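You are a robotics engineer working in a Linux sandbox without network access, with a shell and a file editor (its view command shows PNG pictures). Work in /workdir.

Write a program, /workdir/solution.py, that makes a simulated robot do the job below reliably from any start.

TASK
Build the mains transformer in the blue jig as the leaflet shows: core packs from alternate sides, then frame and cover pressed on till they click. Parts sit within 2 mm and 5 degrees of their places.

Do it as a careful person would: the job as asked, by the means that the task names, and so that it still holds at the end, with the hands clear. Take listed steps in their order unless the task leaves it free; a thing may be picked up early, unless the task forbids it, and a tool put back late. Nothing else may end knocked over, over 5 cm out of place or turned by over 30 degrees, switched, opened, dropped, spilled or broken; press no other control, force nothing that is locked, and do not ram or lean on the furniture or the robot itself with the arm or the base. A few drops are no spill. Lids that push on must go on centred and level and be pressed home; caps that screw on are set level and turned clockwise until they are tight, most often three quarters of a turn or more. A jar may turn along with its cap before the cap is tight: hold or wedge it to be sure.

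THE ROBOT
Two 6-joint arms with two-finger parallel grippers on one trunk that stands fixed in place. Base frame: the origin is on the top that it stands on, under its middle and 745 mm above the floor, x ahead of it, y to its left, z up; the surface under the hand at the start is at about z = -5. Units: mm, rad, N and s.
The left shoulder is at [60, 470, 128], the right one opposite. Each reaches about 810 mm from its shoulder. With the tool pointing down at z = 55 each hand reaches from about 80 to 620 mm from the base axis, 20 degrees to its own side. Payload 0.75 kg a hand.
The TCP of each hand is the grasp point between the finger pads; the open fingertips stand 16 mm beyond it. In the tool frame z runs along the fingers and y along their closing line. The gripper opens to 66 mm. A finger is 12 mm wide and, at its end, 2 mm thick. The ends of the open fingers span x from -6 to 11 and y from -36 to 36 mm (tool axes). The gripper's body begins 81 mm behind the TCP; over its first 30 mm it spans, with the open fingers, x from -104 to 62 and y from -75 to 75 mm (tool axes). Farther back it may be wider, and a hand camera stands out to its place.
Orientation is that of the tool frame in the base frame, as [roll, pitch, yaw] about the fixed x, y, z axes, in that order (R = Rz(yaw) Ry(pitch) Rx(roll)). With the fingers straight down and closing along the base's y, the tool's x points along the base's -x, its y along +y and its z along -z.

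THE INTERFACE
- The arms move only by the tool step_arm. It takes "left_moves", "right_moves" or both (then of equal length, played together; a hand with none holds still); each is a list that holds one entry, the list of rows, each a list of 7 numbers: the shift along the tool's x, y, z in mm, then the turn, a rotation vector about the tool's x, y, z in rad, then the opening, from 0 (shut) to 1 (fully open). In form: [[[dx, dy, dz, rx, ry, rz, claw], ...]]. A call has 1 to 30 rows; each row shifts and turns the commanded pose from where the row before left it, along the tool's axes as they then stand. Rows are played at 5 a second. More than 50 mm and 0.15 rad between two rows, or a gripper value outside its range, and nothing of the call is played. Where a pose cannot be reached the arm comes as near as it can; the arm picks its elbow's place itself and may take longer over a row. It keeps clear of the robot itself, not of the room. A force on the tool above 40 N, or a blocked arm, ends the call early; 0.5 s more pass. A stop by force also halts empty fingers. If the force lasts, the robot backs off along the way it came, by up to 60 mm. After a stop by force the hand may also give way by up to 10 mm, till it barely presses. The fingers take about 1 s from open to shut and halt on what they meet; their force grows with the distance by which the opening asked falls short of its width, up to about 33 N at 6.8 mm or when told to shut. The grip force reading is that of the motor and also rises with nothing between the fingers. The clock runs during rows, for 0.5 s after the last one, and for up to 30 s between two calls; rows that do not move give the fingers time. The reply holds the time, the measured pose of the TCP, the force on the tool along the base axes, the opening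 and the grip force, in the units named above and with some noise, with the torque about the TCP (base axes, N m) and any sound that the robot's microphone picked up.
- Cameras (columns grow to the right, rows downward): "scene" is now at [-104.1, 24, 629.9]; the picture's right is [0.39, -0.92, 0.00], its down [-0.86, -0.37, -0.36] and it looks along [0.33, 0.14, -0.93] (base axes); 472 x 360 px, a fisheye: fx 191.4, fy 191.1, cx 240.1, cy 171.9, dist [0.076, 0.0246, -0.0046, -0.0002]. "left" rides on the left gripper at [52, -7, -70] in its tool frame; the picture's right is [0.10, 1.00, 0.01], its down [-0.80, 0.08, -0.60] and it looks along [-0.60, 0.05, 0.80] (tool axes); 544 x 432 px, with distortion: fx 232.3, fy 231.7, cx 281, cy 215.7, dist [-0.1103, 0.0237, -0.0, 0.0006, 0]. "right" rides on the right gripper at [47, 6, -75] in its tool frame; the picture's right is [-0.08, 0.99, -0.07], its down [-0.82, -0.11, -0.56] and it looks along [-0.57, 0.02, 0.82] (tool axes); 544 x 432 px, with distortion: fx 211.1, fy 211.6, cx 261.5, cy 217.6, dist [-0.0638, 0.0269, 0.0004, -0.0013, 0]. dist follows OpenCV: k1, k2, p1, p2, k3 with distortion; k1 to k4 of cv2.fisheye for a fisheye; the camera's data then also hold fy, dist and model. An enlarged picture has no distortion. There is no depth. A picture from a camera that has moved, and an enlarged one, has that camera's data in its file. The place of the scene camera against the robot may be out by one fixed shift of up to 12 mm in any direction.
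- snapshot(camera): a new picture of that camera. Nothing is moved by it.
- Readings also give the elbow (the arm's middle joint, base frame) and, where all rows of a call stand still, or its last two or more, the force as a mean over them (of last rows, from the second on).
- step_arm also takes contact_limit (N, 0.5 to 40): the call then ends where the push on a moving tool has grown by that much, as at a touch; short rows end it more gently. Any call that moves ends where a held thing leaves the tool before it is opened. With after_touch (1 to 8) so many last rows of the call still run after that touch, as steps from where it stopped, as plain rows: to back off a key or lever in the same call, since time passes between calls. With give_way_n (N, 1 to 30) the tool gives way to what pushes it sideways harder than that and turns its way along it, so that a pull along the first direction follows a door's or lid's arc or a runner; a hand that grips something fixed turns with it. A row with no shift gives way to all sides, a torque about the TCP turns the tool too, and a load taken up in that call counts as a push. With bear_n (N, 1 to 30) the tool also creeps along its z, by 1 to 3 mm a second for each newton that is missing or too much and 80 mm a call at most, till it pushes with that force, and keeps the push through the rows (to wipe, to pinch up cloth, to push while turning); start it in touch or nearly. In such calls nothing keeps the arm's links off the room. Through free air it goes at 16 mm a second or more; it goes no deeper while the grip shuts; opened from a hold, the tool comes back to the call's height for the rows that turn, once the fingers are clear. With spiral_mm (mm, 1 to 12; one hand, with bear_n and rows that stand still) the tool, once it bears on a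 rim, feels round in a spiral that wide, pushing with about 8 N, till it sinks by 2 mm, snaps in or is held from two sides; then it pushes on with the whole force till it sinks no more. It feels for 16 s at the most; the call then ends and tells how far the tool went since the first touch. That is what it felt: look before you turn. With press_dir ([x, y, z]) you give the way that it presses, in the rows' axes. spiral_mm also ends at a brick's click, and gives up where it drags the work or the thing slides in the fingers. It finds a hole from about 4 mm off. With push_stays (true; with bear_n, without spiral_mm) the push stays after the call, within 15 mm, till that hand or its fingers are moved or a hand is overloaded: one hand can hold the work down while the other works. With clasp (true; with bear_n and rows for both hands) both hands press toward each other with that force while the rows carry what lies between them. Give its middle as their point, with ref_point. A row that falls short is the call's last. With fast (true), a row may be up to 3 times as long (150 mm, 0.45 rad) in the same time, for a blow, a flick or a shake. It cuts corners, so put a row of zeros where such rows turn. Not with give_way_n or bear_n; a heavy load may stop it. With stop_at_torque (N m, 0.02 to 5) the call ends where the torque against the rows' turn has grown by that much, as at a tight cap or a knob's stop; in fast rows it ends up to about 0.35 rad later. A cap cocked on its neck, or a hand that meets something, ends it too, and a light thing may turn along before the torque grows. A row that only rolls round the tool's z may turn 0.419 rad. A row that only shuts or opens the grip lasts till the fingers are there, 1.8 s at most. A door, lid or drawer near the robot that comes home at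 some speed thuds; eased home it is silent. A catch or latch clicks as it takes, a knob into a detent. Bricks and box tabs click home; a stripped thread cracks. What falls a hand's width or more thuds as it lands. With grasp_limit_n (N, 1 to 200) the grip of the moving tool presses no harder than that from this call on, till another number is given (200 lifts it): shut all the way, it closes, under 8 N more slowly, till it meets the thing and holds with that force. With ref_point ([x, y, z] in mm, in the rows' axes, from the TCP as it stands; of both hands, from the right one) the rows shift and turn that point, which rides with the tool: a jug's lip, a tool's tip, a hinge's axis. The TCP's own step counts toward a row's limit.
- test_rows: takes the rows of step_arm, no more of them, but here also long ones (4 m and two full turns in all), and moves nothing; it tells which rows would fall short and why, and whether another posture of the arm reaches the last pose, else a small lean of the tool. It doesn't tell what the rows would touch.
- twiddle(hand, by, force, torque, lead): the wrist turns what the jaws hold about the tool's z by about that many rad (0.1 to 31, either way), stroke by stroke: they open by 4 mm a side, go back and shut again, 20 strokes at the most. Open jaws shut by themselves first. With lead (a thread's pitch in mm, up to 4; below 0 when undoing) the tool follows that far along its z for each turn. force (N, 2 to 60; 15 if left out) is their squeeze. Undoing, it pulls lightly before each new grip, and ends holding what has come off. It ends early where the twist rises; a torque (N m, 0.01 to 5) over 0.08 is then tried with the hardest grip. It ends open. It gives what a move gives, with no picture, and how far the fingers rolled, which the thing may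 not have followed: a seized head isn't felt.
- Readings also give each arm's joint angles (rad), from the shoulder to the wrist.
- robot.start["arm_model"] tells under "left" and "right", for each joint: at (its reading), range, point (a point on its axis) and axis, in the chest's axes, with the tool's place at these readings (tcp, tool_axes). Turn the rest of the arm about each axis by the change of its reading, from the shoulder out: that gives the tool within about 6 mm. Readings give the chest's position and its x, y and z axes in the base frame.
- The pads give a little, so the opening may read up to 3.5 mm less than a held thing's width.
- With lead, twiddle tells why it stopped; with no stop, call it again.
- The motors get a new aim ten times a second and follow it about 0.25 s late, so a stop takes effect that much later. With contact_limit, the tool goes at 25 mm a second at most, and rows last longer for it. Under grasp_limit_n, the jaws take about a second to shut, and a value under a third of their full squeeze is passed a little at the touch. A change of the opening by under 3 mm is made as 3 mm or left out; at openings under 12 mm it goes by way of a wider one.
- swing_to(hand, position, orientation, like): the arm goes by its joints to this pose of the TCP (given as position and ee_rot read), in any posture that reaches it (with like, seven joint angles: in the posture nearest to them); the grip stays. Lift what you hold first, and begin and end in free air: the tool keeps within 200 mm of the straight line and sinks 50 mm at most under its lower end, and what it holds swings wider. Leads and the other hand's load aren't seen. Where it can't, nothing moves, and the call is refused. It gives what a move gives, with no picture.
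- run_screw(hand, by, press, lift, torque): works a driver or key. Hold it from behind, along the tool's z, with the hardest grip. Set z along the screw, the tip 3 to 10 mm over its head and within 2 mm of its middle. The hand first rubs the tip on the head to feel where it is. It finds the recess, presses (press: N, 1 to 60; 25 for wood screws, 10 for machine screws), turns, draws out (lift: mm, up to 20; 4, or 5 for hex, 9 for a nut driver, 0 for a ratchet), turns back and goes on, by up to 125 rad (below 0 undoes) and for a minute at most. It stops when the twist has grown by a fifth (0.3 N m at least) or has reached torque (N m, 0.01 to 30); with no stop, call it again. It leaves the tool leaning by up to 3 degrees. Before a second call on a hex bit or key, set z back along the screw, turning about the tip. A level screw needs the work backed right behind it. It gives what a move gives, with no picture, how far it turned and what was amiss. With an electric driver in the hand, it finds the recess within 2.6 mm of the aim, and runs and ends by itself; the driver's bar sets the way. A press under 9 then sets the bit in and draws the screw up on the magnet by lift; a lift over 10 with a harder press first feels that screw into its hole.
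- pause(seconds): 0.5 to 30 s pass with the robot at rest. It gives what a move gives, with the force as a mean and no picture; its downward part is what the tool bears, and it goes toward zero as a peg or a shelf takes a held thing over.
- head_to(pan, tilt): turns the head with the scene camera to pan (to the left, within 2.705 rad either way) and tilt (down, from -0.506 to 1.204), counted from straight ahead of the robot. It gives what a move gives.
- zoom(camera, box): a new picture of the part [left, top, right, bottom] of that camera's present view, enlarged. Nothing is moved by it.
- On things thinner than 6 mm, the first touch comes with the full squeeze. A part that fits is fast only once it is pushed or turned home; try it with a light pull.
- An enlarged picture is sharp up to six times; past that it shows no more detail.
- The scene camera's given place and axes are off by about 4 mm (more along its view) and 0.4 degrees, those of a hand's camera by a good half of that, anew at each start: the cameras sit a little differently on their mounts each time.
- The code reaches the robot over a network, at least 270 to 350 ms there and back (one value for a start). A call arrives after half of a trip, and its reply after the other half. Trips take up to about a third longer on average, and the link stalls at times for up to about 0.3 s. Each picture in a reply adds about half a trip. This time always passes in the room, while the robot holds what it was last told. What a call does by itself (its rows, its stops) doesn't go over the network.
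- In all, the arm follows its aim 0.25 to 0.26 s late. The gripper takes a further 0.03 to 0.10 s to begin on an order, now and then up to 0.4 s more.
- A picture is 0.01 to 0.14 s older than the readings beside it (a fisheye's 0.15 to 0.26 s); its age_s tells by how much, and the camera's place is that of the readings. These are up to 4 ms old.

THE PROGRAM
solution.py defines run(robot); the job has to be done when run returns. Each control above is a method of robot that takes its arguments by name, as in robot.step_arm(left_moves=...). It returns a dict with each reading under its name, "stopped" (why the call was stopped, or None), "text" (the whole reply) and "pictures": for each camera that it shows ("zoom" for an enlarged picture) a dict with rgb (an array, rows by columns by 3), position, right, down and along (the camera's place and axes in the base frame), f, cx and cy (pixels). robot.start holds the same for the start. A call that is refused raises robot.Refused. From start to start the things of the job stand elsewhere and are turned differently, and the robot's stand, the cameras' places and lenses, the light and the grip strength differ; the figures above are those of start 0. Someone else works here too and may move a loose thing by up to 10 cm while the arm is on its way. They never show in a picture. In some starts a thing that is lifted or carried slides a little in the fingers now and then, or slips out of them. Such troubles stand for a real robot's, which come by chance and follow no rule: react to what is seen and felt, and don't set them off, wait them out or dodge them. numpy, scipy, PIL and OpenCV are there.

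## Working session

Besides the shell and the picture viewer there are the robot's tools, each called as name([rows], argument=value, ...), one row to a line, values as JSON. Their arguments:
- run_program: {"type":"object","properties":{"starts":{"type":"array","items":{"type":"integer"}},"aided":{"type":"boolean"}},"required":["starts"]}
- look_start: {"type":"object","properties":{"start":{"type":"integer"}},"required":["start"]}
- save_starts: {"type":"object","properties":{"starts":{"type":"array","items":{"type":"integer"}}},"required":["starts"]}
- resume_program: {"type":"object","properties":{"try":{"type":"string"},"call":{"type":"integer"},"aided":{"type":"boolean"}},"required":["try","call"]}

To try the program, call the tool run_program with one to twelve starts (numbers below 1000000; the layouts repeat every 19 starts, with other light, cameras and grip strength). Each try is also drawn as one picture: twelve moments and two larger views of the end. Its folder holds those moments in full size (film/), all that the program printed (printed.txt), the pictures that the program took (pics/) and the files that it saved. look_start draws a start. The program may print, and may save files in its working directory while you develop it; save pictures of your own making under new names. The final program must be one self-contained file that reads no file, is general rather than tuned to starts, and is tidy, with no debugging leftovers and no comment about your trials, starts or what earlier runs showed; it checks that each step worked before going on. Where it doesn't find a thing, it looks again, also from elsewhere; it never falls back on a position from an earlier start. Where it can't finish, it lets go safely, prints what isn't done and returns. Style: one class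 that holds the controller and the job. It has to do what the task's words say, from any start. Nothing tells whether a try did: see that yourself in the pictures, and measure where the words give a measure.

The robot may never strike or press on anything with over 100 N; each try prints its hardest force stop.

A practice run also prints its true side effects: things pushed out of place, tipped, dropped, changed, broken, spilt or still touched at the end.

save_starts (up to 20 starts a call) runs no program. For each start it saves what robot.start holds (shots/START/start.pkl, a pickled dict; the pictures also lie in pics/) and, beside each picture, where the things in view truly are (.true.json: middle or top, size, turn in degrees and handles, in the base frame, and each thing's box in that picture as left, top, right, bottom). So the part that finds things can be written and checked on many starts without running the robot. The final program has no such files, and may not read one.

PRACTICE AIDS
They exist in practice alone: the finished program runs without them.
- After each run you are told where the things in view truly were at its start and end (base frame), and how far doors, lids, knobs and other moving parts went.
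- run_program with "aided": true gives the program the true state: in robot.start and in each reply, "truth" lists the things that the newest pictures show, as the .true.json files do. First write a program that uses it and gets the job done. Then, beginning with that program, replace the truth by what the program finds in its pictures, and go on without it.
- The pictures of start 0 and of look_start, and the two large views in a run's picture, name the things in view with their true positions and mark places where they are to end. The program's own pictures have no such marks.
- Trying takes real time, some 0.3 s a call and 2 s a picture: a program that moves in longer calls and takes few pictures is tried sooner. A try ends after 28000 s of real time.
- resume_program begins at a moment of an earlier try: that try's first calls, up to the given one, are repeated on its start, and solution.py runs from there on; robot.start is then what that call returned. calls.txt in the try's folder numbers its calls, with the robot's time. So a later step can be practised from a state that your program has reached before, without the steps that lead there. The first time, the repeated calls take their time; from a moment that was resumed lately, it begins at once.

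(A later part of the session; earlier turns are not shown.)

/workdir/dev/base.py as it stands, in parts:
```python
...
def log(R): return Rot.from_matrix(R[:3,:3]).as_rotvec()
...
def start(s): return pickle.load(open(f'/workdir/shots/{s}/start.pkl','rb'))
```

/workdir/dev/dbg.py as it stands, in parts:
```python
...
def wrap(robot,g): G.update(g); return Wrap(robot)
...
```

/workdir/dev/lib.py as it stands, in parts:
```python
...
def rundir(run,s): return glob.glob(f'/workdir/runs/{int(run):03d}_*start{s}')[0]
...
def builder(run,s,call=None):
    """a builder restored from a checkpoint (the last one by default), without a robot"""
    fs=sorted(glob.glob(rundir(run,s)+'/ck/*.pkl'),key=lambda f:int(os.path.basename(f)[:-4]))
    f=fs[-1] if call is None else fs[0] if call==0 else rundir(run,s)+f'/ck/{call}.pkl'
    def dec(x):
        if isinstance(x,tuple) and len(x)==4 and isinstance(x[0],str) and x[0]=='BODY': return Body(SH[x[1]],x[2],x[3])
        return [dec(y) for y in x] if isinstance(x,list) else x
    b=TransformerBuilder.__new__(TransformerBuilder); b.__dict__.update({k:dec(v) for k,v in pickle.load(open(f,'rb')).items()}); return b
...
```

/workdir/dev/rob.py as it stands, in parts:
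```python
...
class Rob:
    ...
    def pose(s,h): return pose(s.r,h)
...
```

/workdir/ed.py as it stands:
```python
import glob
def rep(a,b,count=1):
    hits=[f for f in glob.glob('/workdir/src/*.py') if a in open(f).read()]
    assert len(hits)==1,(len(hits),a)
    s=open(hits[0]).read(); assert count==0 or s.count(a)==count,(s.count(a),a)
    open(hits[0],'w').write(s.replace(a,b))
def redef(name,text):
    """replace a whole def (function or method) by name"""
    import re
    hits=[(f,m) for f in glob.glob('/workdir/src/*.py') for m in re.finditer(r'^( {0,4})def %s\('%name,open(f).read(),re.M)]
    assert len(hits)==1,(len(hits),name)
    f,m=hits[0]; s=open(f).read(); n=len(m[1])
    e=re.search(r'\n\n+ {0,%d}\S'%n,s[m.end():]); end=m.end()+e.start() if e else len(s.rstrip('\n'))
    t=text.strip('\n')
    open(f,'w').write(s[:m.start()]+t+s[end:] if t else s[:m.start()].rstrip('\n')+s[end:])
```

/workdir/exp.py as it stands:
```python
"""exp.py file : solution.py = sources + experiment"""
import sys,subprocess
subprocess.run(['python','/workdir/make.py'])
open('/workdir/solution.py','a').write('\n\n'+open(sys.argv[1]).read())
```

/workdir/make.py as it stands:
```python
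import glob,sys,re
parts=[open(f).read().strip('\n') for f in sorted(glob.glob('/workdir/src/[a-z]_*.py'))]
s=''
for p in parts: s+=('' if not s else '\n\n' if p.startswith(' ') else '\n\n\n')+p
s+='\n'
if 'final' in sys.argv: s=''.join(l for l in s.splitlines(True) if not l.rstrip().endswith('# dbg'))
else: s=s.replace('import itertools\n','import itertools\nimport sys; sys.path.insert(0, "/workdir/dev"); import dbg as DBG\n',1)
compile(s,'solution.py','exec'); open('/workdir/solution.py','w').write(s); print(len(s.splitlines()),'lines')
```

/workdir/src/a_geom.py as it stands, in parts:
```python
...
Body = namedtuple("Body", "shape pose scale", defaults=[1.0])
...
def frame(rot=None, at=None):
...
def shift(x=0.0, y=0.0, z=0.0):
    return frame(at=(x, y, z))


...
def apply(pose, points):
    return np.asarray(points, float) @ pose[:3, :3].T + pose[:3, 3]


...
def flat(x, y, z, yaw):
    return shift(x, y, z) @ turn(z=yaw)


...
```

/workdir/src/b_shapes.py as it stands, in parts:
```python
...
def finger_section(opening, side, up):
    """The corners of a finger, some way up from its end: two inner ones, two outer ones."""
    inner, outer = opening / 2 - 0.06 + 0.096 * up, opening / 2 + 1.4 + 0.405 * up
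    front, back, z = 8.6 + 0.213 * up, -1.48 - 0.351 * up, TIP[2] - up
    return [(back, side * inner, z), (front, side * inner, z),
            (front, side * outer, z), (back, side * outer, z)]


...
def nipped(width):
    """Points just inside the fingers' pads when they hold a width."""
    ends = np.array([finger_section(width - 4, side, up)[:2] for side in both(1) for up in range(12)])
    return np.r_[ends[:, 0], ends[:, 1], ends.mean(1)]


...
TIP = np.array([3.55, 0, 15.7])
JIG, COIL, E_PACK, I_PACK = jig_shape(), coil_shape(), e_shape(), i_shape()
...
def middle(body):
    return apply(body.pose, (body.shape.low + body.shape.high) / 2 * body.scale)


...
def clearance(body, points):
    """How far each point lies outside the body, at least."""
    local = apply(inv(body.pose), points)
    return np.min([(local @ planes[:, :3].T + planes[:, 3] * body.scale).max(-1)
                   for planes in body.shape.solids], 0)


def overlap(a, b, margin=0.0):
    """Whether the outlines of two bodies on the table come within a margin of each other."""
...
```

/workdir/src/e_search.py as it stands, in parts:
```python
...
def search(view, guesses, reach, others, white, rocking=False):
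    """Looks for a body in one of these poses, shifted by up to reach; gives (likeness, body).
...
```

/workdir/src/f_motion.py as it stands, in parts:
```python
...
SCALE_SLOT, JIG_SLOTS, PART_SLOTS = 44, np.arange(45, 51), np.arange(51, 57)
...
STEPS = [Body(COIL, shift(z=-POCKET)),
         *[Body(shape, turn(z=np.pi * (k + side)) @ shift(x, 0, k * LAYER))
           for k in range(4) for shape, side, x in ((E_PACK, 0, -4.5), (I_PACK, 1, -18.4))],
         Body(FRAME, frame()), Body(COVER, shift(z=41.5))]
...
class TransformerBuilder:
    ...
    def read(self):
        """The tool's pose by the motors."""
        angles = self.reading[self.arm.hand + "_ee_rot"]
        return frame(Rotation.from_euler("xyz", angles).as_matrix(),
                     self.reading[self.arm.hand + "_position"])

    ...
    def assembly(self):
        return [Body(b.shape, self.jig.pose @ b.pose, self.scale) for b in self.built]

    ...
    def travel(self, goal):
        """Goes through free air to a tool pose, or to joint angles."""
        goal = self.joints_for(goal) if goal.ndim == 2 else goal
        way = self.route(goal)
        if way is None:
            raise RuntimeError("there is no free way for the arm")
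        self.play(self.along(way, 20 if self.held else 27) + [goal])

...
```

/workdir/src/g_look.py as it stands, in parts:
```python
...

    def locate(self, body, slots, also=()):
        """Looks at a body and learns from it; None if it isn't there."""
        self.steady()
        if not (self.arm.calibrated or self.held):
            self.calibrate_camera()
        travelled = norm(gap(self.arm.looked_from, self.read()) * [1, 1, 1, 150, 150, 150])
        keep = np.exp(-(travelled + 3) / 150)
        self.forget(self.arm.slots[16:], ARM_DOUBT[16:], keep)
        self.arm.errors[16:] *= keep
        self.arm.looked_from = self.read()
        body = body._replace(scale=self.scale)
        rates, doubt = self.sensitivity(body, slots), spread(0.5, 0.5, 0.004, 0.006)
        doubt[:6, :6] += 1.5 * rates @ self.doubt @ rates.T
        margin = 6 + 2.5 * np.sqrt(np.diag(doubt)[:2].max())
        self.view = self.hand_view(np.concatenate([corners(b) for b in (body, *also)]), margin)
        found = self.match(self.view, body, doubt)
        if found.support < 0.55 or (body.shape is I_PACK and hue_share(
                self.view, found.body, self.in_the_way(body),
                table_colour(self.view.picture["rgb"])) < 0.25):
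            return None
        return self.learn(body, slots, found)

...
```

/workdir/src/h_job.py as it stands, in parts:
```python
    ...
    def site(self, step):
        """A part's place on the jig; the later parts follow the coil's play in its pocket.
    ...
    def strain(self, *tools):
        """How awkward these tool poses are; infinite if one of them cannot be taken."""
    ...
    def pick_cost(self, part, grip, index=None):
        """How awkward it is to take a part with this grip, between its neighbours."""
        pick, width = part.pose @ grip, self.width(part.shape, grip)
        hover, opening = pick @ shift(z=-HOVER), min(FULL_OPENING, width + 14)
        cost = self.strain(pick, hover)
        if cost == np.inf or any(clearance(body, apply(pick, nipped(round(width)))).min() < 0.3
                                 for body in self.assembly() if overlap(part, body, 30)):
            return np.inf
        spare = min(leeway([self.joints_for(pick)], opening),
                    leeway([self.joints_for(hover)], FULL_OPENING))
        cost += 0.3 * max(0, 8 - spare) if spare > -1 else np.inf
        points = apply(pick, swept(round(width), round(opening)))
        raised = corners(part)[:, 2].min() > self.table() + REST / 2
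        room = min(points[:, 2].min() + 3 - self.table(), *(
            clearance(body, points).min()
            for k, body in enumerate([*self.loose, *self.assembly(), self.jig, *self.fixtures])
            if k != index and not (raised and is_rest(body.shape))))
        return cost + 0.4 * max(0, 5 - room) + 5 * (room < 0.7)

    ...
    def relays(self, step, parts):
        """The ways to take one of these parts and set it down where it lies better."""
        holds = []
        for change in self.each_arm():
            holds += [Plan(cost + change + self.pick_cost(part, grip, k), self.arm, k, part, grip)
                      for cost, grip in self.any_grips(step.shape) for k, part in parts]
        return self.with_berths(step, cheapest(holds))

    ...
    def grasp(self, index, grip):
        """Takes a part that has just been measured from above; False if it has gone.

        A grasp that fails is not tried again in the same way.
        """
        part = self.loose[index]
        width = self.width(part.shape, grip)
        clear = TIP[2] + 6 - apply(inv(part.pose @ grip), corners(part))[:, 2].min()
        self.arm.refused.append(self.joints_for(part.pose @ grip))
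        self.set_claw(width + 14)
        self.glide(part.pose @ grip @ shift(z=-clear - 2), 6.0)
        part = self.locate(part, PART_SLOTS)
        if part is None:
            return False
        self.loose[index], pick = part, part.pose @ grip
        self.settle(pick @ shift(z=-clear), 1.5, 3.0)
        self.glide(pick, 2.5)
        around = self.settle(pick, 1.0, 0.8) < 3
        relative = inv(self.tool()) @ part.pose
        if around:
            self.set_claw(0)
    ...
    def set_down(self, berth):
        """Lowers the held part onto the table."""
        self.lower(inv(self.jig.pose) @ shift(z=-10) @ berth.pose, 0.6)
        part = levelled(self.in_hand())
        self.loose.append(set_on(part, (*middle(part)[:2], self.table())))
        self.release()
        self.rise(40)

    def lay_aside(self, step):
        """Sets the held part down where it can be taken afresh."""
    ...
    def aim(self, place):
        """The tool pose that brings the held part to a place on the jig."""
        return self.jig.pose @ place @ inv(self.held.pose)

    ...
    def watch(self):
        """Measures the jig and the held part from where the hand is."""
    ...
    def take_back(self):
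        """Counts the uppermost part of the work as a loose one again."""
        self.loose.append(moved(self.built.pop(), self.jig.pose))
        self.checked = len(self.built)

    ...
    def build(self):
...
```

```bash
cd /workdir && diff -r old/src10 src; cat dev/dbg.py
```

```text
diff -r old/src10/b_shapes.py src/b_shapes.py
176a177,183
> @functools.cache
> def nipped(width):
>     """Points just inside the fingers' pads when they hold a width."""
>     ends = np.array([finger_section(width - 4, side, up)[:2] for side in both(1) for up in range(12)])
>     return np.r_[ends[:, 0], ends[:, 1], ends.mean(1)]
> 
> 
diff -r old/src10/f_motion.py src/f_motion.py
30c30
< OFF_CENTRE = {"coil": (5, 11), "E pack": (11, 22.5), "I pack": (0, 18), "frame": (0, 18),
---
> OFF_CENTRE = {"coil": (5, 11), "E pack": (11, 22.5), "I pack": (3, 18), "frame": (0, 18),
diff -r old/src10/h_job.py src/h_job.py
55,56c55,57
<         if cost == np.inf:
<             return cost
---
>         if cost == np.inf or any(clearance(body, apply(pick, nipped(round(width)))).min() < 0.3
>                                  for body in self.assembly() if overlap(part, body, 30)):
>             return np.inf
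530c531,532
<         for slots in ((4,), (2, 6)):
---
>         covered = range(2, len(self.built) - 2, 2)
>         for slots in filter(None, (covered[::2], covered[1::2])):
538c540
<                 DBG.view('core %s %s' % (slots, [round(slot_contrast(view, core[k]), 2) for k in slots]), view, core, [self.jig], plan.cost)  # dbg
---
>                 DBG.view('core %s %s' % (list(slots), [int(100 * slot_contrast(view, core[k])) for k in slots]), view, core, [self.jig], plan.cost)  # dbg
540c542
<                     k for k in slots if slot_contrast(view, core[k]) > 0.35])
---
>                     k for k in slots if slot_contrast(view, core[k]) > 0.22])
563c565
<         elif k == LAST_PACK:
---
>         elif step.shape is I_PACK:
645c647,648
<             self.faulty = np.inf
---
>             self.faulty, self.lost = np.inf, self.loose.pop()
>             self.recover()
"""debug hooks; lines that use them end with '# dbg' and are stripped from the final program"""
import numpy as np, cv2, pickle, os, time
np.set_printoptions(precision=2,suppress=True,linewidth=200)
U=np.array([1,1,1,57.3,57.3,57.3]); G={}; N=dict(call=0,view=0,t0=time.time()); TRUTH=[]
def fmt(a):
    if isinstance(a,(float,np.floating)): return f'{a:.3f}'
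    return str(a)
def say(*a):
    with open('log.txt','a') as f: f.write(f'[{N["call"]}] '+' '.join(fmt(x) for x in a)+'\n')
class Wrap:
    def __init__(s,r):
        s._r=r; s.start=r.start; s.Refused=r.Refused
        if r.start.get('time',9)>1: s.start=dict(pickle.load(open('/workdir/shots/0/start.pkl','rb')),time=9)
    def __getattr__(s,k):
        f=getattr(s._r,k)
        def g(**kw):
            N['call']+=1; r=f(**kw)
            ex=[l for l in r['text'].split('\n') if not l.startswith(('time','left_','right_','chest','head','left joints','right joints','stops so far'))]
            if ex and k not in('zoom','snapshot'): say('TXT',k,ex)
            if r.get('truth'): TRUTH[:]=r['truth'] if not isinstance(r['truth'],dict) else r['truth']['things']
            return r
        return g
def wrap(robot,g): G.update(g); return Wrap(robot)
def pack(b): return (b.shape.name if b.shape.name!='fingers' else ('fingers',2*(b.shape.high[1]-1.4-.405*70)),b.pose,b.scale)
def view(tag,v,bodies,others,score,off=None,prior=None,doubt=None,white=None):
    N['view']+=1; os.makedirs('v',exist_ok=True)
    say('V%d'%N['view'],tag,score,'' if off is None else off*[1,1,1,57.3,57.3,57.3])
    pic=dict(v.picture); pic['rgb']=cv2.imencode('.jpg',pic['rgb'],[cv2.IMWRITE_JPEG_QUALITY,96,cv2.IMWRITE_JPEG_SAMPLING_FACTOR,cv2.IMWRITE_JPEG_SAMPLING_FACTOR_444])[1]
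    pickle.dump(dict(tag=tag,pic=pic,pose=v.pose,bodies=[pack(b) for b in bodies],others=[pack(b) for b in others],score=score,prior=prior and pack(prior),doubt=doubt,white=white,truth=list(TRUTH),call=N['call']),open('v/%d.pkl'%N['view'],'wb'))
def move(b,tag,q,q0,force=None):
    tag+="F" if force is not None and np.any(force) else ""
    e=G['gap'](b.true_links(q)[6],b.tool())
    with open('moves.txt','a') as f: f.write(f'{N["call"]} {tag} {b.arm.hand} {b.held.shape.name[:3].strip().replace(" ","") if b.held else "-"} '+' '.join(f'{x:.4f}' for x in np.r_[q,q0,b.joints(),b.arm.bias,e,b.reading[b.arm.hand+'_force']])+'\n')
def truth(name,near):
    T=[t for t in TRUTH if name in t['name'] and np.linalg.norm(np.array(t['centre'][:2])-near[:2])<60]
    say('TRUE',' | '.join(f"{t['name'][:2]} {t['centre'][0]:.0f},{t['centre'][1]:.0f},{t['centre'][2]:.0f} y{t['yaw']:.0f} t{t['tilt']}" for t in T))
def _enc(x):
    if isinstance(x,G['Body']): return ('BODY',)+pack(x)
    if isinstance(x,list): return [_enc(y) for y in x]
    return x
def _dec(x):
    if isinstance(x,tuple) and len(x)==4 and isinstance(x[0],str) and x[0]=='BODY':
        S={s.name:s for s in [G[k] for k in 'JIG COIL E_PACK I_PACK FRAME COVER LEAFLET STAND'.split()]+[G['POLE'].shape]+G['RESTS']}
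        return G['Body'](S[x[1]],x[2],x[3])
    if isinstance(x,list): return [_dec(y) for y in x]
    return x
def checkpoint(b,tag=''):
    d={k:_enc(v) for k,v in b.__dict__.items() if k not in('robot','view')}
    d['reading']={k:v for k,v in d['reading'].items() if k!='pictures'}
    os.makedirs('ck',exist_ok=True); pickle.dump(d,open('ck/%d.pkl'%N['call'],'wb')); say('CHECKPOINT',tag,'robot time',b.reading['time'],'real',time.time()-N['t0'])
def restore(b):
    if b.robot.start['time']<1: return False
    p=open('/workdir/resume.txt').read().strip()
    b.__dict__.update({k:_dec(v) if k!='arms' else v for k,v in pickle.load(open(p,'rb')).items()}); N['call']=int(os.path.basename(p)[:-4]); return True
```

```bash
cd /workdir && python - <<'EOF'
from ed import *
rep('''    ends = np.array([finger_section(width - 4, side, up)[:2] for side in both(1) for up in range(12)])
''','''    ends = np.array([finger_section(width - 4, side, up)[:2]
                     for side in both(1) for up in range(12)])
''')
rep('''        if cost == np.inf or any(clearance(body, apply(pick, nipped(round(width)))).min() < 0.3
                                 for body in self.assembly() if overlap(part, body, 30)):
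''','''        if cost == np.inf or any(clearance(pack, apply(pick, nipped(round(width)))).min() < 0.3
                                 for pack in self.assembly()[1:] if overlap(part, pack, 30)):
''')
rep('''        """How awkward it is to take a part with this grip, between its neighbours."""''',
'''        """How awkward it is to take a part with this grip, which must not catch the core too."""''')
rep('''    def locate(self, body, slots, also=()):''','''    def locate(self, body, slots, also=(), least=0.55):''')
rep('''        if found.support < 0.55 or (body.shape is I_PACK''','''        if found.support < least or (body.shape is I_PACK''')
rep('''        part = self.locate(part, PART_SLOTS)
        if part is None:''','''        deceptive = part.shape is I_PACK and overlap(part, self.jig)
        part = self.locate(part, PART_SLOTS, least=0.8 if deceptive else 0.55)
        if part is None:''')
rep('''        A grasp that fails is not tried again in the same way.
''','''        Edges of the jig and the core can pass for an I pack, so one must be seen well there.
        A grasp that fails is not tried again in the same way.
''')
EOF
cat > dev/x9.py <<'EOF'
def run(robot):
    """puts one I pack astray, to try the examination and the rebuilding"""
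    seed = int(abs(robot.start['pictures']['scene']['rgb'][:40].sum())) if robot.start['time'] < 1 else 0
    robot = DBG.wrap(robot, globals())
    rng = np.random.default_rng(seed)
    skip = {int(rng.choice([2, 4, 6]))} if seed else set()
    DBG.say('SKIP', skip)
    class Skipper(TransformerBuilder):
        def put(self, step):
            if self.checked not in skip:
                return super().put(step)
            for _ in range(30 * (rng.random() < 0.7)):
                yaw = rng.uniform(-1.57, 1.57)
                x = 31 + 27 * abs(np.sin(yaw)) + 4.5 * np.cos(yaw) + rng.uniform(0, 6)
                place = frame(step.pose[:3, :3]) @ flat(-x, rng.uniform(-6, 6), 0, yaw)
                if self.strain(self.aim(place), self.aim(shift(z=40) @ place)) < 5:
                    self.travel(self.aim(shift(z=40) @ place)); self.watch()
                    self.set_down(Body(I_PACK, self.jig.pose @ place, self.scale)); DBG.say('STRAY deck', x, yaw)
                    break
            else:
                self.lay_aside(step); DBG.say('STRAY table')
            DBG.say('STRAY at', middle(self.loose.pop()))
            self.built.append(Body(I_PACK, self.site(step), self.scale))
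        def check(self, step):
            if self.checked in skip:
                return skip.clear()
            return super().check(step)
    Skipper(robot).build()
EOF
python exp.py dev/x9.py; cat dev/lib.py | head -60
```

```text
2339 lines
import glob,pickle,json,time,sys,os
exec(compile(''.join(l for f in sorted(glob.glob('/workdir/src/[a-z]_*.py')) for l in open(f) if not l.rstrip().endswith('# dbg')),'src','exec'))
from base import save,tile,start,truth,AB,loadpic
from base import pose as rpose
np.set_printoptions(precision=2,suppress=True,linewidth=170)
SH={s.name:s for s in (*RESTS,JIG,COIL,E_PACK,I_PACK,FRAME,COVER,LEAFLET,STAND,POLE.shape)}
def draw(view,bodies,others=(),k=1.0,stretch=True,col=(0,255,0),im=None):
    if im is None:
        im=view.picture['rgb'].astype(float)
        if stretch:
            lo,hi=np.percentile(im,[0.5,99.5]); im=(im-lo)/(hi-lo+1e-9)*255
        im=cv2.resize(np.clip(im,0,255).astype(np.uint8),None,fx=k,fy=k,interpolation=cv2.INTER_CUBIC if k>1 else cv2.INTER_AREA)
    for b in bodies:
        P,T=outline(view,b,others)
        for u in (pixels(view,P)+.5)*k-.5: cv2.circle(im,(int(u[0]*16),int(u[1]*16)),9,col,-1,cv2.LINE_AA,4)
    return im
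def unpack(p): return Body(SH[p[0]] if isinstance(p[0],str) else fingers_shape(p[0][1]),p[1],p[2])
def rundir(run,s): return glob.glob(f'/workdir/runs/{int(run):03d}_*start{s}')[0]
def load(run,s,n):
    d=SimpleNamespace(**pickle.load(open(f'{rundir(run,s)}/v/{n}.pkl','rb'))); d.pic['rgb']=cv2.imdecode(d.pic['rgb'],1)
    d.view=make_view(d.pic,d.pose); d.bodies=[unpack(b) for b in d.bodies]; d.others=[unpack(b) for b in d.others]; d.prior=d.prior and unpack(d.prior); return d
def plot(series,title='',lim=None,size=(250,250)):
    im=np.full((size[1],size[0],3),255,np.uint8); P=np.concatenate([np.c_[x,y] for x,y in series])
    lo,hi=map(np.array,lim or (P.min(0),P.max(0)))
    f=lambda p:np.c_[(p[:,0]-lo[0])/(hi[0]-lo[0]+1e-9)*(size[0]-10)+5,size[1]-5-(p[:,1]-lo[1])/(hi[1]-lo[1]+1e-9)*(size[1]-10)]
    z=f(np.zeros((1,2)))[0].astype(int); cv2.line(im,(0,int(z[1])),(size[0],int(z[1])),(200,200,200)); cv2.line(im,(int(z[0]),0),(int(z[0]),size[1]),(200,200,200))
    for (x,y),c in zip(series,[(220,0,0),(0,150,0),(0,0,220),(0,0,0),(200,120,0),(150,0,150)]):
        u=f(np.c_[x,y]); cv2.polylines(im,[(u*16).astype(np.int32)],False,c,1,cv2.LINE_AA,4)
        for p in u: cv2.circle(im,(int(p[0]),int(p[1])),1,c,-1)
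    cv2.putText(im,title,(3,12),0,.42,(0,0,0),1); cv2.rectangle(im,(0,0),(size[0]-1,size[1]-1),(0,0,0)); return im
def builder(run,s,call=None):
    """a builder restored from a checkpoint (the last one by default), without a robot"""
    fs=sorted(glob.glob(rundir(run,s)+'/ck/*.pkl'),key=lambda f:int(os.path.basename(f)[:-4]))
    f=fs[-1] if call is None else fs[0] if call==0 else rundir(run,s)+f'/ck/{call}.pkl'
    def dec(x):
        if isinstance(x,tuple) and len(x)==4 and isinstance(x[0],str) and x[0]=='BODY': return Body(SH[x[1]],x[2],x[3])
        return [dec(y) for y in x] if isinstance(x,list) else x
    b=TransformerBuilder.__new__(TransformerBuilder); b.__dict__.update({k:dec(v) for k,v in pickle.load(open(f,'rb')).items()}); return b
import re
def ids(run,s,tag): return [int(m[1]) for l in open(rundir(run,s)+'/log.txt') for m in [re.search(r'V(\d+) '+tag,l)] if m]
U=np.array([1,1,1,57.3,57.3,57.3])
def crop(view,b,others,w=500,h=500,bodies=None):
    uv=pixels(view,corners(b)); lo=np.maximum(uv.min(0)-10,0); hi=uv.max(0)+10; k=min(w/(hi-lo)[0],h/(hi-lo)[1])
    return np.ascontiguousarray(draw(view,[b] if bodies is None else bodies,others,k=k)[int(lo[1]*k):int(hi[1]*k),int(lo[0]*k):int(hi[0]*k)])
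```

```bash
cd /workdir/dev && cat > tb.py <<'EOF'
from lib import *
for s in range(124,136):
    L=open(rundir(45,s)+'/log.txt').read()
    call=int(re.search(r'\[(\d+)\] CHECKPOINT frame',L)[1])
    b=builder(45,s,call); out=[]
    for _ in range(3):
        b.take_back(); step=STEPS[b.checked]; idx=len(b.loose)-1
        t=time.time(); P=b.relays(step,[(idx,b.loose[idx])])
        if P:
            p=P[0]; out.append('%s %s c%.1f tip %s y %s lean %.1f n%d %.0fs'%(step.shape.name[0],p.arm.hand[0],p.cost,apply(p.grip,TIP).round(0),p.grip[:2,1].round(0),p.grip[0,2],len(P),time.time()-t))
        else: out.append('none')
        b.loose.pop()
    print(s,' | '.join(out),flush=True)
EOF
timeout 560 python tb.py
```

```text
124 I r c4.4 tip [-3.  0.  2.] y [0. 1.] lean 0.0 n43 7s | E r c3.5 tip [0. 0. 2.] y [-0. -1.] lean -0.0 n56 12s | I r c4.2 tip [-3.  0.  2.] y [-0. -1.] lean -0.0 n40 7s
125 I r c4.7 tip [-3.  0.  2.] y [0. 1.] lean 0.1 n54 7s | E r c5.7 tip [0. 0. 2.] y [-0. -1.] lean -0.0 n61 9s | I r c6.6 tip [-3.  0.  2.] y [-0. -1.] lean -0.0 n37 5s
126 I r c5.2 tip [-3.  0.  2.] y [0. 1.] lean 0.0 n39 7s | E l c3.6 tip [0. 0. 2.] y [0. 1.] lean 0.0 n46 10s | I l c4.0 tip [-3.  0.  2.] y [0. 1.] lean 0.0 n37 6s
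127 I r c5.3 tip [0. 0. 3.] y [-0. -1.] lean 0.2 n47 7s | E r c4.6 tip [0. 0. 2.] y [-0. -1.] lean -0.0 n59 10s | I r c5.3 tip [-3.  0.  2.] y [-0. -1.] lean -0.0 n43 6s
128 I r c5.6 tip [-3.  0.  2.] y [-0. -1.] lean -0.0 n44 7s | E r c4.9 tip [0. 0. 2.] y [0. 1.] lean 0.0 n57 11s | I r c5.6 tip [-3.  0.  2.] y [0. 1.] lean 0.0 n43 6s
129 I r c4.8 tip [-3.  0.  2.] y [0. 1.] lean 0.1 n41 6s | E l c3.6 tip [0. 0. 2.] y [0. 1.] lean 0.0 n46 9s | I l c4.3 tip [-3.  0.  2.] y [0. 1.] lean 0.0 n33 5s
130 I r c5.6 tip [-3.  0.  2.] y [-0. -1.] lean -0.0 n41 7s | E l c4.4 tip [0. 0. 2.] y [-0. -1.] lean -0.0 n52 12s | I l c4.8 tip [-3.  0.  2.] y [-0. -1.] lean -0.0 n38 7s
131 I r c5.0 tip [0. 0. 3.] y [-0. -1.] lean 0.2 n51 7s | E r c4.3 tip [0. 0. 2.] y [-0. -1.] lean -0.0 n53 12s | I r c5.2 tip [0. 0. 2.] y [-0. -1.] lean 0.1 n42 7s
132 I r c4.6 tip [-3.  0.  2.] y [-0. -1.] lean -0.0 n43 7s | E r c4.0 tip [0. 0. 2.] y [-0. -1.] lean -0.0 n50 11s | I r c4.8 tip [-3.  0.  2.] y [-0. -1.] lean -0.0 n43 7s
133 I l c5.7 tip [-3.  0.  2.] y [0. 1.] lean 0.0 n27 6s | E l c4.4 tip [0. 0. 2.] y [0. 1.] lean 0.0 n38 11s | I l c5.0 tip [-3.  0.  2.] y [0. 1.] lean 0.0 n44 8s
134 I r c5.8 tip [-3.  0.  2.] y [0. 1.] lean 0.0 n42 6s | E l c4.8 tip [0. 0. 2.] y [0. 1.] lean 0.0 n44 8s | I l c5.1 tip [-3.  0.  2.] y [0. 1.] lean 0.0 n28 4s
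135 I l c5.0 tip [-3.  0.  2.] y [0. 1.] lean 0.0 n41 7s | E l c4.0 tip [0. 0. 2.] y [0. 1.] lean 0.0 n44 11s | I l c4.7 tip [-3.  0.  2.] y [-0. -1.] lean -0.0 n35 6s
```

```bash
cd /workdir && python - <<'EOF'
from ed import *
rep("nipped(round(width)))).min() < 0.3","nipped(round(width)))).min() < 1.1")
EOF
cd dev && sed -i 's/range(124,136)/(127,131,132,133)/' tb.py && timeout 560 python tb.py; cd .. && python exp.py dev/x9.py
```

```text
127 I r c5.5 tip [-3.  0.  2.] y [-0. -1.] lean -0.0 n32 6s | E r c4.6 tip [0. 0. 2.] y [-0. -1.] lean -0.0 n27 8s | I r c5.3 tip [-3.  0.  2.] y [-0. -1.] lean -0.0 n42 6s
131 I r c5.0 tip [-3.  0.  2.] y [0. 1.] lean 0.0 n48 8s | E r c4.3 tip [0. 0. 2.] y [-0. -1.] lean -0.0 n53 12s | I r c5.6 tip [-3.  0.  2.] y [-0. -1.] lean -0.0 n31 6s
132 I r c4.6 tip [-3.  0.  2.] y [0. 1.] lean 0.1 n41 7s | E r c4.0 tip [0. 0. 2.] y [-0. -1.] lean -0.0 n16 8s | I r c4.9 tip [-3.  0.  2.] y [-0. -1.] lean 0.1 n43 7s
133 I l c5.9 tip [-3.  0.  2.] y [-0. -1.] lean -0.0 n16 5s | E l c4.4 tip [0. 0. 2.] y [0. 1.] lean 0.0 n16 9s | I l c5.0 tip [-3.  0.  2.] y [-0. -1.] lean -0.0 n36 7s
2339 lines
```

```bash
cd /workdir && python - <<'EOF'
from ed import *
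rep("for side in both(1) for up in range(12)])","for side in both(1) for up in range(2, 12)])")
EOF
cd dev && timeout 560 python tb.py; cd .. && python exp.py dev/x9.py
```

```text
127 I r c5.5 tip [-3.  0.  2.] y [-0. -1.] lean -0.0 n46 8s | E r c4.6 tip [0. 0. 2.] y [-0. -1.] lean -0.0 n58 12s | I r c5.3 tip [-3.  0.  2.] y [-0. -1.] lean -0.0 n43 7s
131 I r c5.0 tip [-3.  0.  2.] y [0. 1.] lean 0.0 n51 8s | E r c4.3 tip [0. 0. 2.] y [-0. -1.] lean -0.0 n53 12s | I r c5.6 tip [-3.  0.  2.] y [-0. -1.] lean -0.0 n41 7s
132 I r c4.6 tip [-3.  0.  2.] y [0. 1.] lean 0.1 n43 7s | E r c4.0 tip [0. 0. 2.] y [-0. -1.] lean -0.0 n49 11s | I r c4.9 tip [-3.  0.  2.] y [-0. -1.] lean 0.1 n38 6s
133 I l c5.9 tip [-3.  0.  2.] y [-0. -1.] lean -0.0 n27 7s | E l c4.4 tip [0. 0. 2.] y [0. 1.] lean 0.0 n40 12s | I l c5.0 tip [-3.  0.  2.] y [-0. -1.] lean -0.0 n44 8s
2339 lines
```

run_program(starts=[136,137,138,139,140,141,142,143,144,145], aided=true)

```text
start 136: the program ran to its end; ended at 6437 s after 2278 calls; force stops 0; side effects: none; picture: runs/046_start136/film.png
truly, at the start (base frame, mm): mains coil middle [218.0, 234.0, 22.0], turned 140.0 degrees; e-shaped core pack middle [504.0, 217.0, 11.0], turned 141.0 degrees; straight core pack middle [38.0, -212.0, 10.0], turned 41.0 degrees; e-shaped core pack middle [438.0, 271.0, 11.0], turned 141.0 degrees; straight core pack middle [93.0, -284.0, 10.0], turned -149.0 degrees; e-shaped core pack middle [453.0, 161.0, 11.0], turned 79.0 degrees; straight core pack middle [81.0, -175.0, 10.0], turned 41.0 degrees; e-shaped core pack middle [382.0, 202.0, 11.0], turned 52.0 degrees; straight core pack middle [137.0, -239.0, 10.0], turned 41.0 degrees; clamp frame middle [321.0, 301.0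, 12.0], turned -83.0 degrees; terminal cover middle [493.0, 319.0, 1.0], turned 55.0 degrees; long pack rest middle [444.0, 208.0, 0.0], turned 141.0 degrees; short pack rest middle [88.0, -226.0, 0.0], turned -49.0 degrees
truly, at the end (base frame, mm): mains coil middle [185.0, 24.0, 45.0], turned 61.0 degrees; e-shaped core pack middle [186.0, 28.0, 54.0], turned -119.0 degrees; e-shaped core pack middle [182.0, 19.0, 45.0], turned 63.0 degrees; e-shaped core pack middle [182.0, 20.0, 29.0], turned 61.0 degrees; e-shaped core pack middle [187.0, 28.0, 37.0], turned -119.0 degrees; straight core pack middle [166.0, -9.0, 29.0], turned 45.0 degrees; clamp frame middle [321.0, 301.0, 12.0], turned -83.0 degrees; terminal cover middle [493.0, 319.0, 1.0], turned 55.0 degrees; long pack rest middle [445.0, 209.0, 0.0], turned 140.0 degrees
Step 3 has come undone, so step 5 is taken back.
Step 3 has come undone, so step 4 is taken back.
Step 3 has come undone, so step 3 is taken back.
Mishap in step 3: the fingers did not close on the I pack.
Mishap in step 3: stopped in row 7 (left hand): the held thing left the tool; the commanded pose is now the measured one.
Mishap in step 3: the fingers did not close on the I pack.
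Mishap in step 5: the I pack would not go home.
Mishap in step 5: the I pack would not go home.
Mishap in step 5: the I pack would not go home.
Mishap in step 5: the I pack would not go home.
Mishap in step 9: stopped in row 5 (right hand): the held thing left the tool; the commanded pose is now the measured one.
Mishap in step 9: no hand can take the I pack.
Mishap in step 9: no hand can take the I pack.
Stopped, as too many tries have failed.  Not done: I pack, frame, cover.

start 137: the program ran to its end; ended at 3919 s after 1499 calls; force stops 0; side effects: none; picture: runs/046_start137/film.png
truly, at the start (base frame, mm): mains coil middle [260.0, 96.0, 24.0], turned -100.0 degrees; e-shaped core pack middle [2.0, -293.0, 15.0], turned 13.0 degrees; straight core pack middle [77.0, 84.0, 15.0], turned 145.0 degrees; e-shaped core pack middle [-48.0, -223.0, 15.0], turned -110.0 degrees; straight core pack middle [126.0, 154.0, 15.0], turned 145.0 degrees; e-shaped core pack middle [-53.0, -335.0, 15.0], turned 124.0 degrees; straight core pack middle [30.0, 117.0, 15.0], turned 145.0 degrees; e-shaped core pack middle [-97.0, -266.0, 15.0], turned 93.0 degrees; straight core pack middle [79.0, 187.0, 15.0], turned 145.0 degrees; clamp frame middle [269.0, 228.0, 15.0], turned 12.0 degrees; terminal cover middle [186.0, -88.0, 5.0], turned 80.0 degrees; short pack rest middle [78.0, 136.0, 5.0], turned 55.0 degrees
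truly, at the end (base frame, mm): mains coil middle [99.0, -80.0, 44.0], turned -99.0 degrees; e-shaped core pack middle [98.0, -84.0, 30.0], turned 81.0 degrees; straight core pack middle [96.0, -97.0, 37.0], turned 81.0 degrees; e-shaped core pack middle [100.0, -76.0, 52.0], turned -99.0 degrees; e-shaped core pack middle [100.0, -76.0, 37.0], turned -99.0 degrees; straight core pack middle [92.0, -120.0, 30.0], turned -88.0 degrees; e-shaped core pack middle [98.0, -84.0, 45.0], turned 81.0 degrees; straight core pack middle [102.0, -63.0, 45.0], turned -99.0 degrees; clamp frame middle [99.0, -80.0, 43.0], turned 81.0 degrees; terminal cover middle [99.0, -80.0, 72.0], turned 81.0 degrees
Mishap in step 2: stopped in row 9 (right hand): the held thing left the tool; the commanded pose is now the measured one.
Step 3 has come undone, so step 5 is taken back.
Step 3 has come undone, so step 4 is taken back.
Step 3 has come undone, so step 3 is taken back.
Mishap in step 6: there is no free way for the arm.
Mishap in step 6: there is no free way for the arm.
The transformer is built; the frame and the cover have clicked.

start 138: the program ran to its end; ended at 2042 s after 967 calls; force stops 0; side effects: none; picture: runs/046_start138/film.png
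truly, at the start (base frame, mm): mains coil middle [448.0, 331.0, 19.0], turned 3.0 degrees; e-shaped core pack middle [72.0, -297.0, 9.0], turned -71.0 degrees; straight core pack middle [248.0, 176.0, 9.0], turned 175.0 degrees; e-shaped core pack middle [151.0, -282.0, 9.0], turned 109.0 degrees; straight core pack middle [246.0, 254.0, 9.0], turned -105.0 degrees; e-shaped core pack middle [44.0, -235.0, 9.0], turned 22.0 degrees; straight core pack middle [192.0, 181.0, 9.0], turned 82.0 degrees; e-shaped core pack middle [126.0, -202.0, 9.0], turned 22.0 degrees; straight core pack middle [199.0, 265.0, 9.0], turned 175.0 degrees; clamp frame middle [221.0, -79.0, 9.0], turned -140.0 degrees; terminal cover middle [116.0, 130.0, -1.0], turned -104.0 degrees; short pack rest middle [223.0, 220.0, -2.0], turned 85.0 degrees; long pack rest middle [100.0, -262.0, -2.0], turned 22.0 degrees
truly, at the end (base frame, mm): mains coil middle [142.0, -1.0, 41.0], turned -124.0 degrees; e-shaped core pack middle [145.0, 3.0, 49.0], turned -124.0 degrees; straight core pack middle [132.0, -16.0, 49.0], turned 56.0 degrees; straight core pack middle [152.0, 14.0, 41.0], turned 55.0 degrees; straight core pack middle [153.0, 14.0, 25.0], turned -125.0 degrees; clamp frame middle [142.0, -1.0, 39.0], turned -125.0 degrees; terminal cover middle [142.0, -1.0, 70.0], turned 56.0 degrees; short pack rest middle [225.0, 219.0, -2.0], turned 85.0 degrees; long pack rest middle [100.0, -262.0, -2.0], turned 22.0 degrees
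Step 7 has come undone, so step 9 is taken back.
Step 7 has come undone, so step 8 is taken back.
Step 7 has come undone, so step 7 is taken back.
The transformer is built; the frame and the cover have clicked.

start 139: the program ran to its end; ended at 3218 s after 1325 calls; force stops 0; side effects: none; picture: runs/046_start139/film.png
truly, at the start (base frame, mm): mains coil middle [128.0, 197.0, 29.0], turned -57.0 degrees; e-shaped core pack middle [354.0, 418.0, 16.0], turned -136.0 degrees; straight core pack middle [109.0, 21.0, 17.0], turned -20.0 degrees; e-shaped core pack middle [290.0, 365.0, 16.0], turned 57.0 degrees; straight core pack middle [80.0, -59.0, 17.0], turned -20.0 degrees; e-shaped core pack middle [417.0, 353.0, 16.0], turned -136.0 degrees; straight core pack middle [163.0, 2.0, 17.0], turned -20.0 degrees; e-shaped core pack middle [355.0, 293.0, 16.0], turned -136.0 degrees; straight core pack middle [133.0, -78.0, 17.0], turned -20.0 degrees; clamp frame middle [-48.0, 150.0, 18.0], turned 2.0 degrees; terminal cover middle [289.0, -110.0, 7.0], turned -115.0 degrees; leaflet middle [442.0, 133.0, 136.0], turned -126.0 degrees; short pack rest middle [121.0, -28.0, 6.0], turned -110.0 degrees; long pack rest middle [356.0, 357.0, 6.0], turned -136.0 degrees
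truly, at the end (base frame, mm): mains coil middle [232.0, 180.0, 52.0], turned 56.0 degrees; e-shaped core pack middle [235.0, 184.0, 36.0], turned -124.0 degrees; e-shaped core pack middle [230.0, 176.0, 61.0], turned 57.0 degrees; e-shaped core pack middle [229.0, 176.0, 44.0], turned 56.0 degrees; e-shaped core pack middle [236.0, 184.0, 53.0], turned -123.0 degrees; clamp frame middle [232.0, 180.0, 50.0], turned -123.0 degrees; terminal cover middle [232.0, 180.0, 84.0], turned -124.0 degrees; long pack rest middle [356.0, 357.0, 6.0], turned -136.0 degrees; leaflet middle [442.0, 132.0, 136.0], turned -126.0 degrees
Step 3 has come undone, so step 5 is taken back.
Step 3 has come undone, so step 4 is taken back.
Step 3 has come undone, so step 3 is taken back.
Mishap in step 9: no hand can take the I pack.
Mishap in step 9: no hand can take the I pack.
The transformer is built; the frame and the cover have clicked.

start 140: the program ran to its end; ended at 5705 s after 2692 calls; force stops 0; side effects: none; picture: runs/046_start140/film.png
truly, at the start (base frame, mm): mains coil middle [121.0, 87.0, 18.0], turned 62.0 degrees; e-shaped core pack middle [-48.0, -262.0, 8.0], turned 72.0 degrees; straight core pack middle [286.0, 81.0, 8.0], turned -145.0 degrees; e-shaped core pack middle [-31.0, -180.0, 8.0], turned -7.0 degrees; straight core pack middle [360.0, 128.0, 8.0], turned 66.0 degrees; e-shaped core pack middle [-147.0, -231.0, 8.0], turned -8.0 degrees; straight core pack middle [257.0, 116.0, 8.0], turned 124.0 degrees; e-shaped core pack middle [-107.0, -153.0, 8.0], turned 72.0 degrees; straight core pack middle [329.0, 164.0, 8.0], turned 124.0 degrees; clamp frame middle [73.0, 144.0, 8.0], turned -169.0 degrees; terminal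 cover middle [216.0, 252.0, -2.0], turned -64.0 degrees; short pack rest middle [309.0, 116.0, -2.0], turned 34.0 degrees
truly, at the end (base frame, mm): mains coil middle [82.0, -50.0, 38.0], turned 59.0 degrees; straight core pack middle [73.0, -64.0, 46.0], turned 58.0 degrees; e-shaped core pack middle [85.0, -46.0, 31.0], turned -122.0 degrees; straight core pack middle [89.0, -33.0, 23.0], turned -122.0 degrees; e-shaped core pack middle [80.0, -53.0, 38.0], turned 58.0 degrees; straight core pack middle [71.0, -63.0, 31.0], turned -122.0 degrees; e-shaped core pack middle [85.0, -46.0, 46.0], turned -122.0 degrees; straight core pack middle [92.0, -36.0, 38.0], turned 58.0 degrees; clamp frame middle [82.0, -50.0, 36.0], turned 59.0 degrees; terminal cover middle [82.0, -50.0, 66.0], turned -121.0 degrees
Mishap in step 4: the E pack would not go home.
Mishap in step 4: the E pack would not go home.
Mishap in step 8: the E pack would not go home.
Mishap in step 8: the E pack would not go home.
Mishap in step 8: the E pack would not go home.
Mishap in step 8: the E pack would not go home.
Mishap in step 8: the E pack would not go home.
Mishap in step 8: the E pack would not go home.
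Mishap in step 8: the E pack would not go home.
Mishap in step 8: the E pack would not go home.
Mishap in step 8: the E pack would not go home.
Mishap in step 8: the E pack would not go home.
Mishap in step 8: the E pack would not go home.
Mishap in step 8: the E pack would not go home.
Mishap in step 8: stopped in row 7 (right hand): the held thing left the tool; the commanded pose is now the measured one.
Step 7 has come undone, so step 9 is taken back.
Step 7 has come undone, so step 8 is taken back.
Step 7 has come undone, so step 7 is taken back.
Mishap in step 7: the I pack does not sit in its place.
Mishap in step 7: the I pack would not go home.
Mishap in step 10: the frame would not go home.
Mishap in step 10: the frame would not go home.
The transformer is built; the frame and the cover have clicked.

start 141: the program ran to its end; ended at 2042 s after 1003 calls; force stops 0; side effects: none; picture: runs/046_start141/film.png
truly, at the start (base frame, mm): mains coil middle [242.0, 180.0, 20.0], turned 170.0 degrees; e-shaped core pack middle [-198.0, -282.0, 10.0], turned 167.0 degrees; straight core pack middle [252.0, -94.0, 10.0], turned 154.0 degrees; e-shaped core pack middle [-123.0, -226.0, 10.0], turned 28.0 degrees; straight core pack middle [303.0, -22.0, 10.0], turned -41.0 degrees; e-shaped core pack middle [-241.0, -187.0, 10.0], turned 28.0 degrees; straight core pack middle [202.0, -69.0, 10.0], turned 154.0 degrees; e-shaped core pack middle [-178.0, -130.0, 10.0], turned 123.0 degrees; straight core pack middle [238.0, 7.0, 10.0], turned 154.0 degrees; clamp frame middle [59.0, -284.0, 10.0], turned 61.0 degrees; terminal cover middle [138.0, -131.0, 0.0], turned 141.0 degrees; short pack rest middle [245.0, -44.0, -1.0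], turned 64.0 degrees
truly, at the end (base frame, mm): mains coil middle [34.0, -99.0, 40.0], turned 45.0 degrees; straight core pack middle [21.0, -111.0, 48.0], turned 44.0 degrees; e-shaped core pack middle [37.0, -96.0, 48.0], turned -135.0 degrees; straight core pack middle [22.0, -111.0, 33.0], turned -135.0 degrees; straight core pack middle [47.0, -87.0, 25.0], turned -135.0 degrees; clamp frame middle [34.0, -99.0, 39.0], turned -135.0 degrees; terminal cover middle [34.0, -99.0, 69.0], turned -135.0 degrees
Mishap in step 4: stopped in row 5 (right hand): the held thing left the tool; the commanded pose is now the measured one.
Step 3 has come undone, so step 5 is taken back.
Step 3 has come undone, so step 4 is taken back.
Step 3 has come undone, so step 3 is taken back.
The transformer is built; the frame and the cover have clicked.

start 142: the program ran to its end; ended at 2151 s after 1053 calls; force stops 0; side effects: none; picture: runs/046_start142/film.png
truly, at the start (base frame, mm): mains coil middle [217.0, -64.0, 29.0], turned 39.0 degrees; e-shaped core pack middle [7.0, 141.0, 17.0], turned 45.0 degrees; straight core pack middle [84.0, -248.0, 17.0], turned -64.0 degrees; e-shaped core pack middle [70.0, 205.0, 17.0], turned 45.0 degrees; straight core pack middle [8.0, -285.0, 17.0], turned -64.0 degrees; e-shaped core pack middle [-71.0, 209.0, 17.0], turned -43.0 degrees; straight core pack middle [108.0, -298.0, 17.0], turned -64.0 degrees; e-shaped core pack middle [14.0, 268.0, 17.0], turned -71.0 degrees; straight core pack middle [43.0, -343.0, 17.0], turned -64.0 degrees; clamp frame middle [285.0, -134.0, 18.0], turned 4.0 degrees; terminal cover middle [128.0, 149.0, 7.0], turned -37.0 degrees; short pack rest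 middle [58.0, -291.0, 6.0], turned -154.0 degrees
truly, at the end (base frame, mm): mains coil middle [134.0, -85.0, 52.0], turned 87.0 degrees; e-shaped core pack middle [135.0, -80.0, 61.0], turned -93.0 degrees; straight core pack middle [134.0, -104.0, 61.0], turned 87.0 degrees; clamp frame middle [134.0, -85.0, 50.0], turned -93.0 degrees; terminal cover middle [134.0, -85.0, 84.0], turned -93.0 degrees; short pack rest middle [58.0, -291.0, 6.0], turned -154.0 degrees
Step 7 has come undone, so step 9 is taken back.
Step 7 has come undone, so step 8 is taken back.
Step 7 has come undone, so step 7 is taken back.
The transformer is built; the frame and the cover have clicked.

start 143: the program ran to its end; ended at 2089 s after 1069 calls; force stops 0; side effects: none; picture: runs/046_start143/film.png
truly, at the start (base frame, mm): mains coil middle [177.0, 154.0, 21.0], turned 106.0 degrees; e-shaped core pack middle [-87.0, -244.0, 9.0], turned 46.0 degrees; straight core pack middle [247.0, -12.0, 9.0], turned 139.0 degrees; e-shaped core pack middle [-29.0, -184.0, 9.0], turned 46.0 degrees; straight core pack middle [315.0, 55.0, 9.0], turned -120.0 degrees; e-shaped core pack middle [-143.0, -187.0, 9.0], turned 82.0 degrees; straight core pack middle [211.0, 18.0, 9.0], turned 65.0 degrees; e-shaped core pack middle [-108.0, -110.0, 9.0], turned -85.0 degrees; straight core pack middle [260.0, 93.0, 9.0], turned 139.0 degrees; clamp frame middle [364.0, -50.0, 10.0], turned 118.0 degrees; terminal cover middle [258.0, 195.0, -1.0], turned 140.0 degrees; short pack rest middle [253.0, 40.0, -2.0], turned 49.0 degrees
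truly, at the end (base frame, mm): mains coil middle [84.0, -91.0, 43.0], turned -136.0 degrees; straight core pack middle [98.0, -78.0, 44.0], turned 45.0 degrees; e-shaped core pack middle [88.0, -87.0, 52.0], turned -135.0 degrees; straight core pack middle [70.0, -103.0, 52.0], turned 45.0 degrees; clamp frame middle [84.0, -91.0, 42.0], turned 45.0 degrees; terminal cover middle [84.0, -91.0, 74.0], turned -135.0 degrees
Mishap in step 1: there is no free way for the arm.
Mishap in step 1: there is no free way for the arm.
Step 3 has come undone, so step 5 is taken back.
Step 3 has come undone, so step 4 is taken back.
Step 3 has come undone, so step 3 is taken back.
Mishap in step 11: there is no free way for the arm.
Mishap in step 11: there is no free way for the arm.
The transformer is built; the frame and the cover have clicked.

start 144: the program ran to its end; ended at 2202 s after 998 calls; force stops 0; side effects: none; picture: runs/046_start144/film.png
truly, at the start (base frame, mm): mains coil middle [282.0, 81.0, 23.0], turned 26.0 degrees; e-shaped core pack middle [42.0, -344.0, 13.0], turned 78.0 degrees; straight core pack middle [60.0, 175.0, 13.0], turned 20.0 degrees; e-shaped core pack middle [60.0, -256.0, 13.0], turned 78.0 degrees; straight core pack middle [105.0, 257.0, 13.0], turned 145.0 degrees; e-shaped core pack middle [-50.0, -325.0, 13.0], turned 78.0 degrees; straight core pack middle [7.0, 219.0, 13.0], turned 145.0 degrees; e-shaped core pack middle [-32.0, -238.0, 13.0], turned 78.0 degrees; straight core pack middle [57.0, 291.0, 13.0], turned 145.0 degrees; clamp frame middle [308.0, -66.0, 13.0], turned -176.0 degrees; terminal cover middle [172.0, 97.0, 3.0], turned -129.0 degrees; short pack rest middle [56.0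, 238.0, 3.0], turned 55.0 degrees
truly, at the end (base frame, mm): mains coil middle [148.0, -82.0, 43.0], turned -96.0 degrees; e-shaped core pack middle [148.0, -78.0, 51.0], turned -95.0 degrees; clamp frame middle [148.0, -82.0, 41.0], turned -96.0 degrees; terminal cover middle [148.0, -82.0, 71.0], turned -96.0 degrees
Step 3 has come undone, so step 5 is taken back.
Step 3 has come undone, so step 4 is taken back.
Step 3 has come undone, so step 3 is taken back.
The transformer is built; the frame and the cover have clicked.

start 145: the program ran to its end; ended at 2745 s after 1188 calls; force stops 0; side effects: none; picture: runs/046_start145/film.png
truly, at the start (base frame, mm): mains coil middle [333.0, 210.0, 25.0], turned -122.0 degrees; e-shaped core pack middle [132.0, -299.0, 13.0], turned -128.0 degrees; straight core pack middle [156.0, 174.0, 13.0], turned -179.0 degrees; e-shaped core pack middle [155.0, -213.0, 13.0], turned 75.0 degrees; straight core pack middle [155.0, 259.0, 13.0], turned -179.0 degrees; e-shaped core pack middle [69.0, -275.0, 13.0], turned -18.0 degrees; straight core pack middle [88.0, 169.0, 13.0], turned -32.0 degrees; e-shaped core pack middle [68.0, -198.0, 13.0], turned -122.0 degrees; straight core pack middle [98.0, 258.0, 13.0], turned -179.0 degrees; clamp frame middle [227.0, 18.0, 14.0], turned -10.0 degrees; terminal cover middle [225.0, 442.0, 3.0], turned -164.0 degrees; long pack rest middle [98.0, -245.0, 2.0], turned 75.0 degrees; short pack rest middle [127.0, 216.0, 2.0], turned 91.0 degrees
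truly, at the end (base frame, mm): mains coil middle [99.0, 23.0, 47.0], turned -104.0 degrees; e-shaped core pack middle [100.0, 27.0, 56.0], turned -104.0 degrees; clamp frame middle [99.0, 23.0, 45.0], turned -104.0 degrees; terminal cover middle [99.0, 23.0, 78.0], turned 76.0 degrees; long pack rest middle [99.0, -245.0, 2.0], turned 75.0 degrees; short pack rest middle [127.0, 216.0, 2.0], turned 91.0 degrees
Mishap in step 5: stopped in row 6 (left hand): the held thing left the tool; the commanded pose is now the measured one.
Mishap in step 9: the I pack has shifted in the fingers.
Step 7 has come undone, so step 9 is taken back.
Step 7 has come undone, so step 8 is taken back.
Step 7 has come undone, so step 7 is taken back.
The transformer is built; the frame and the cover have clicked.
```

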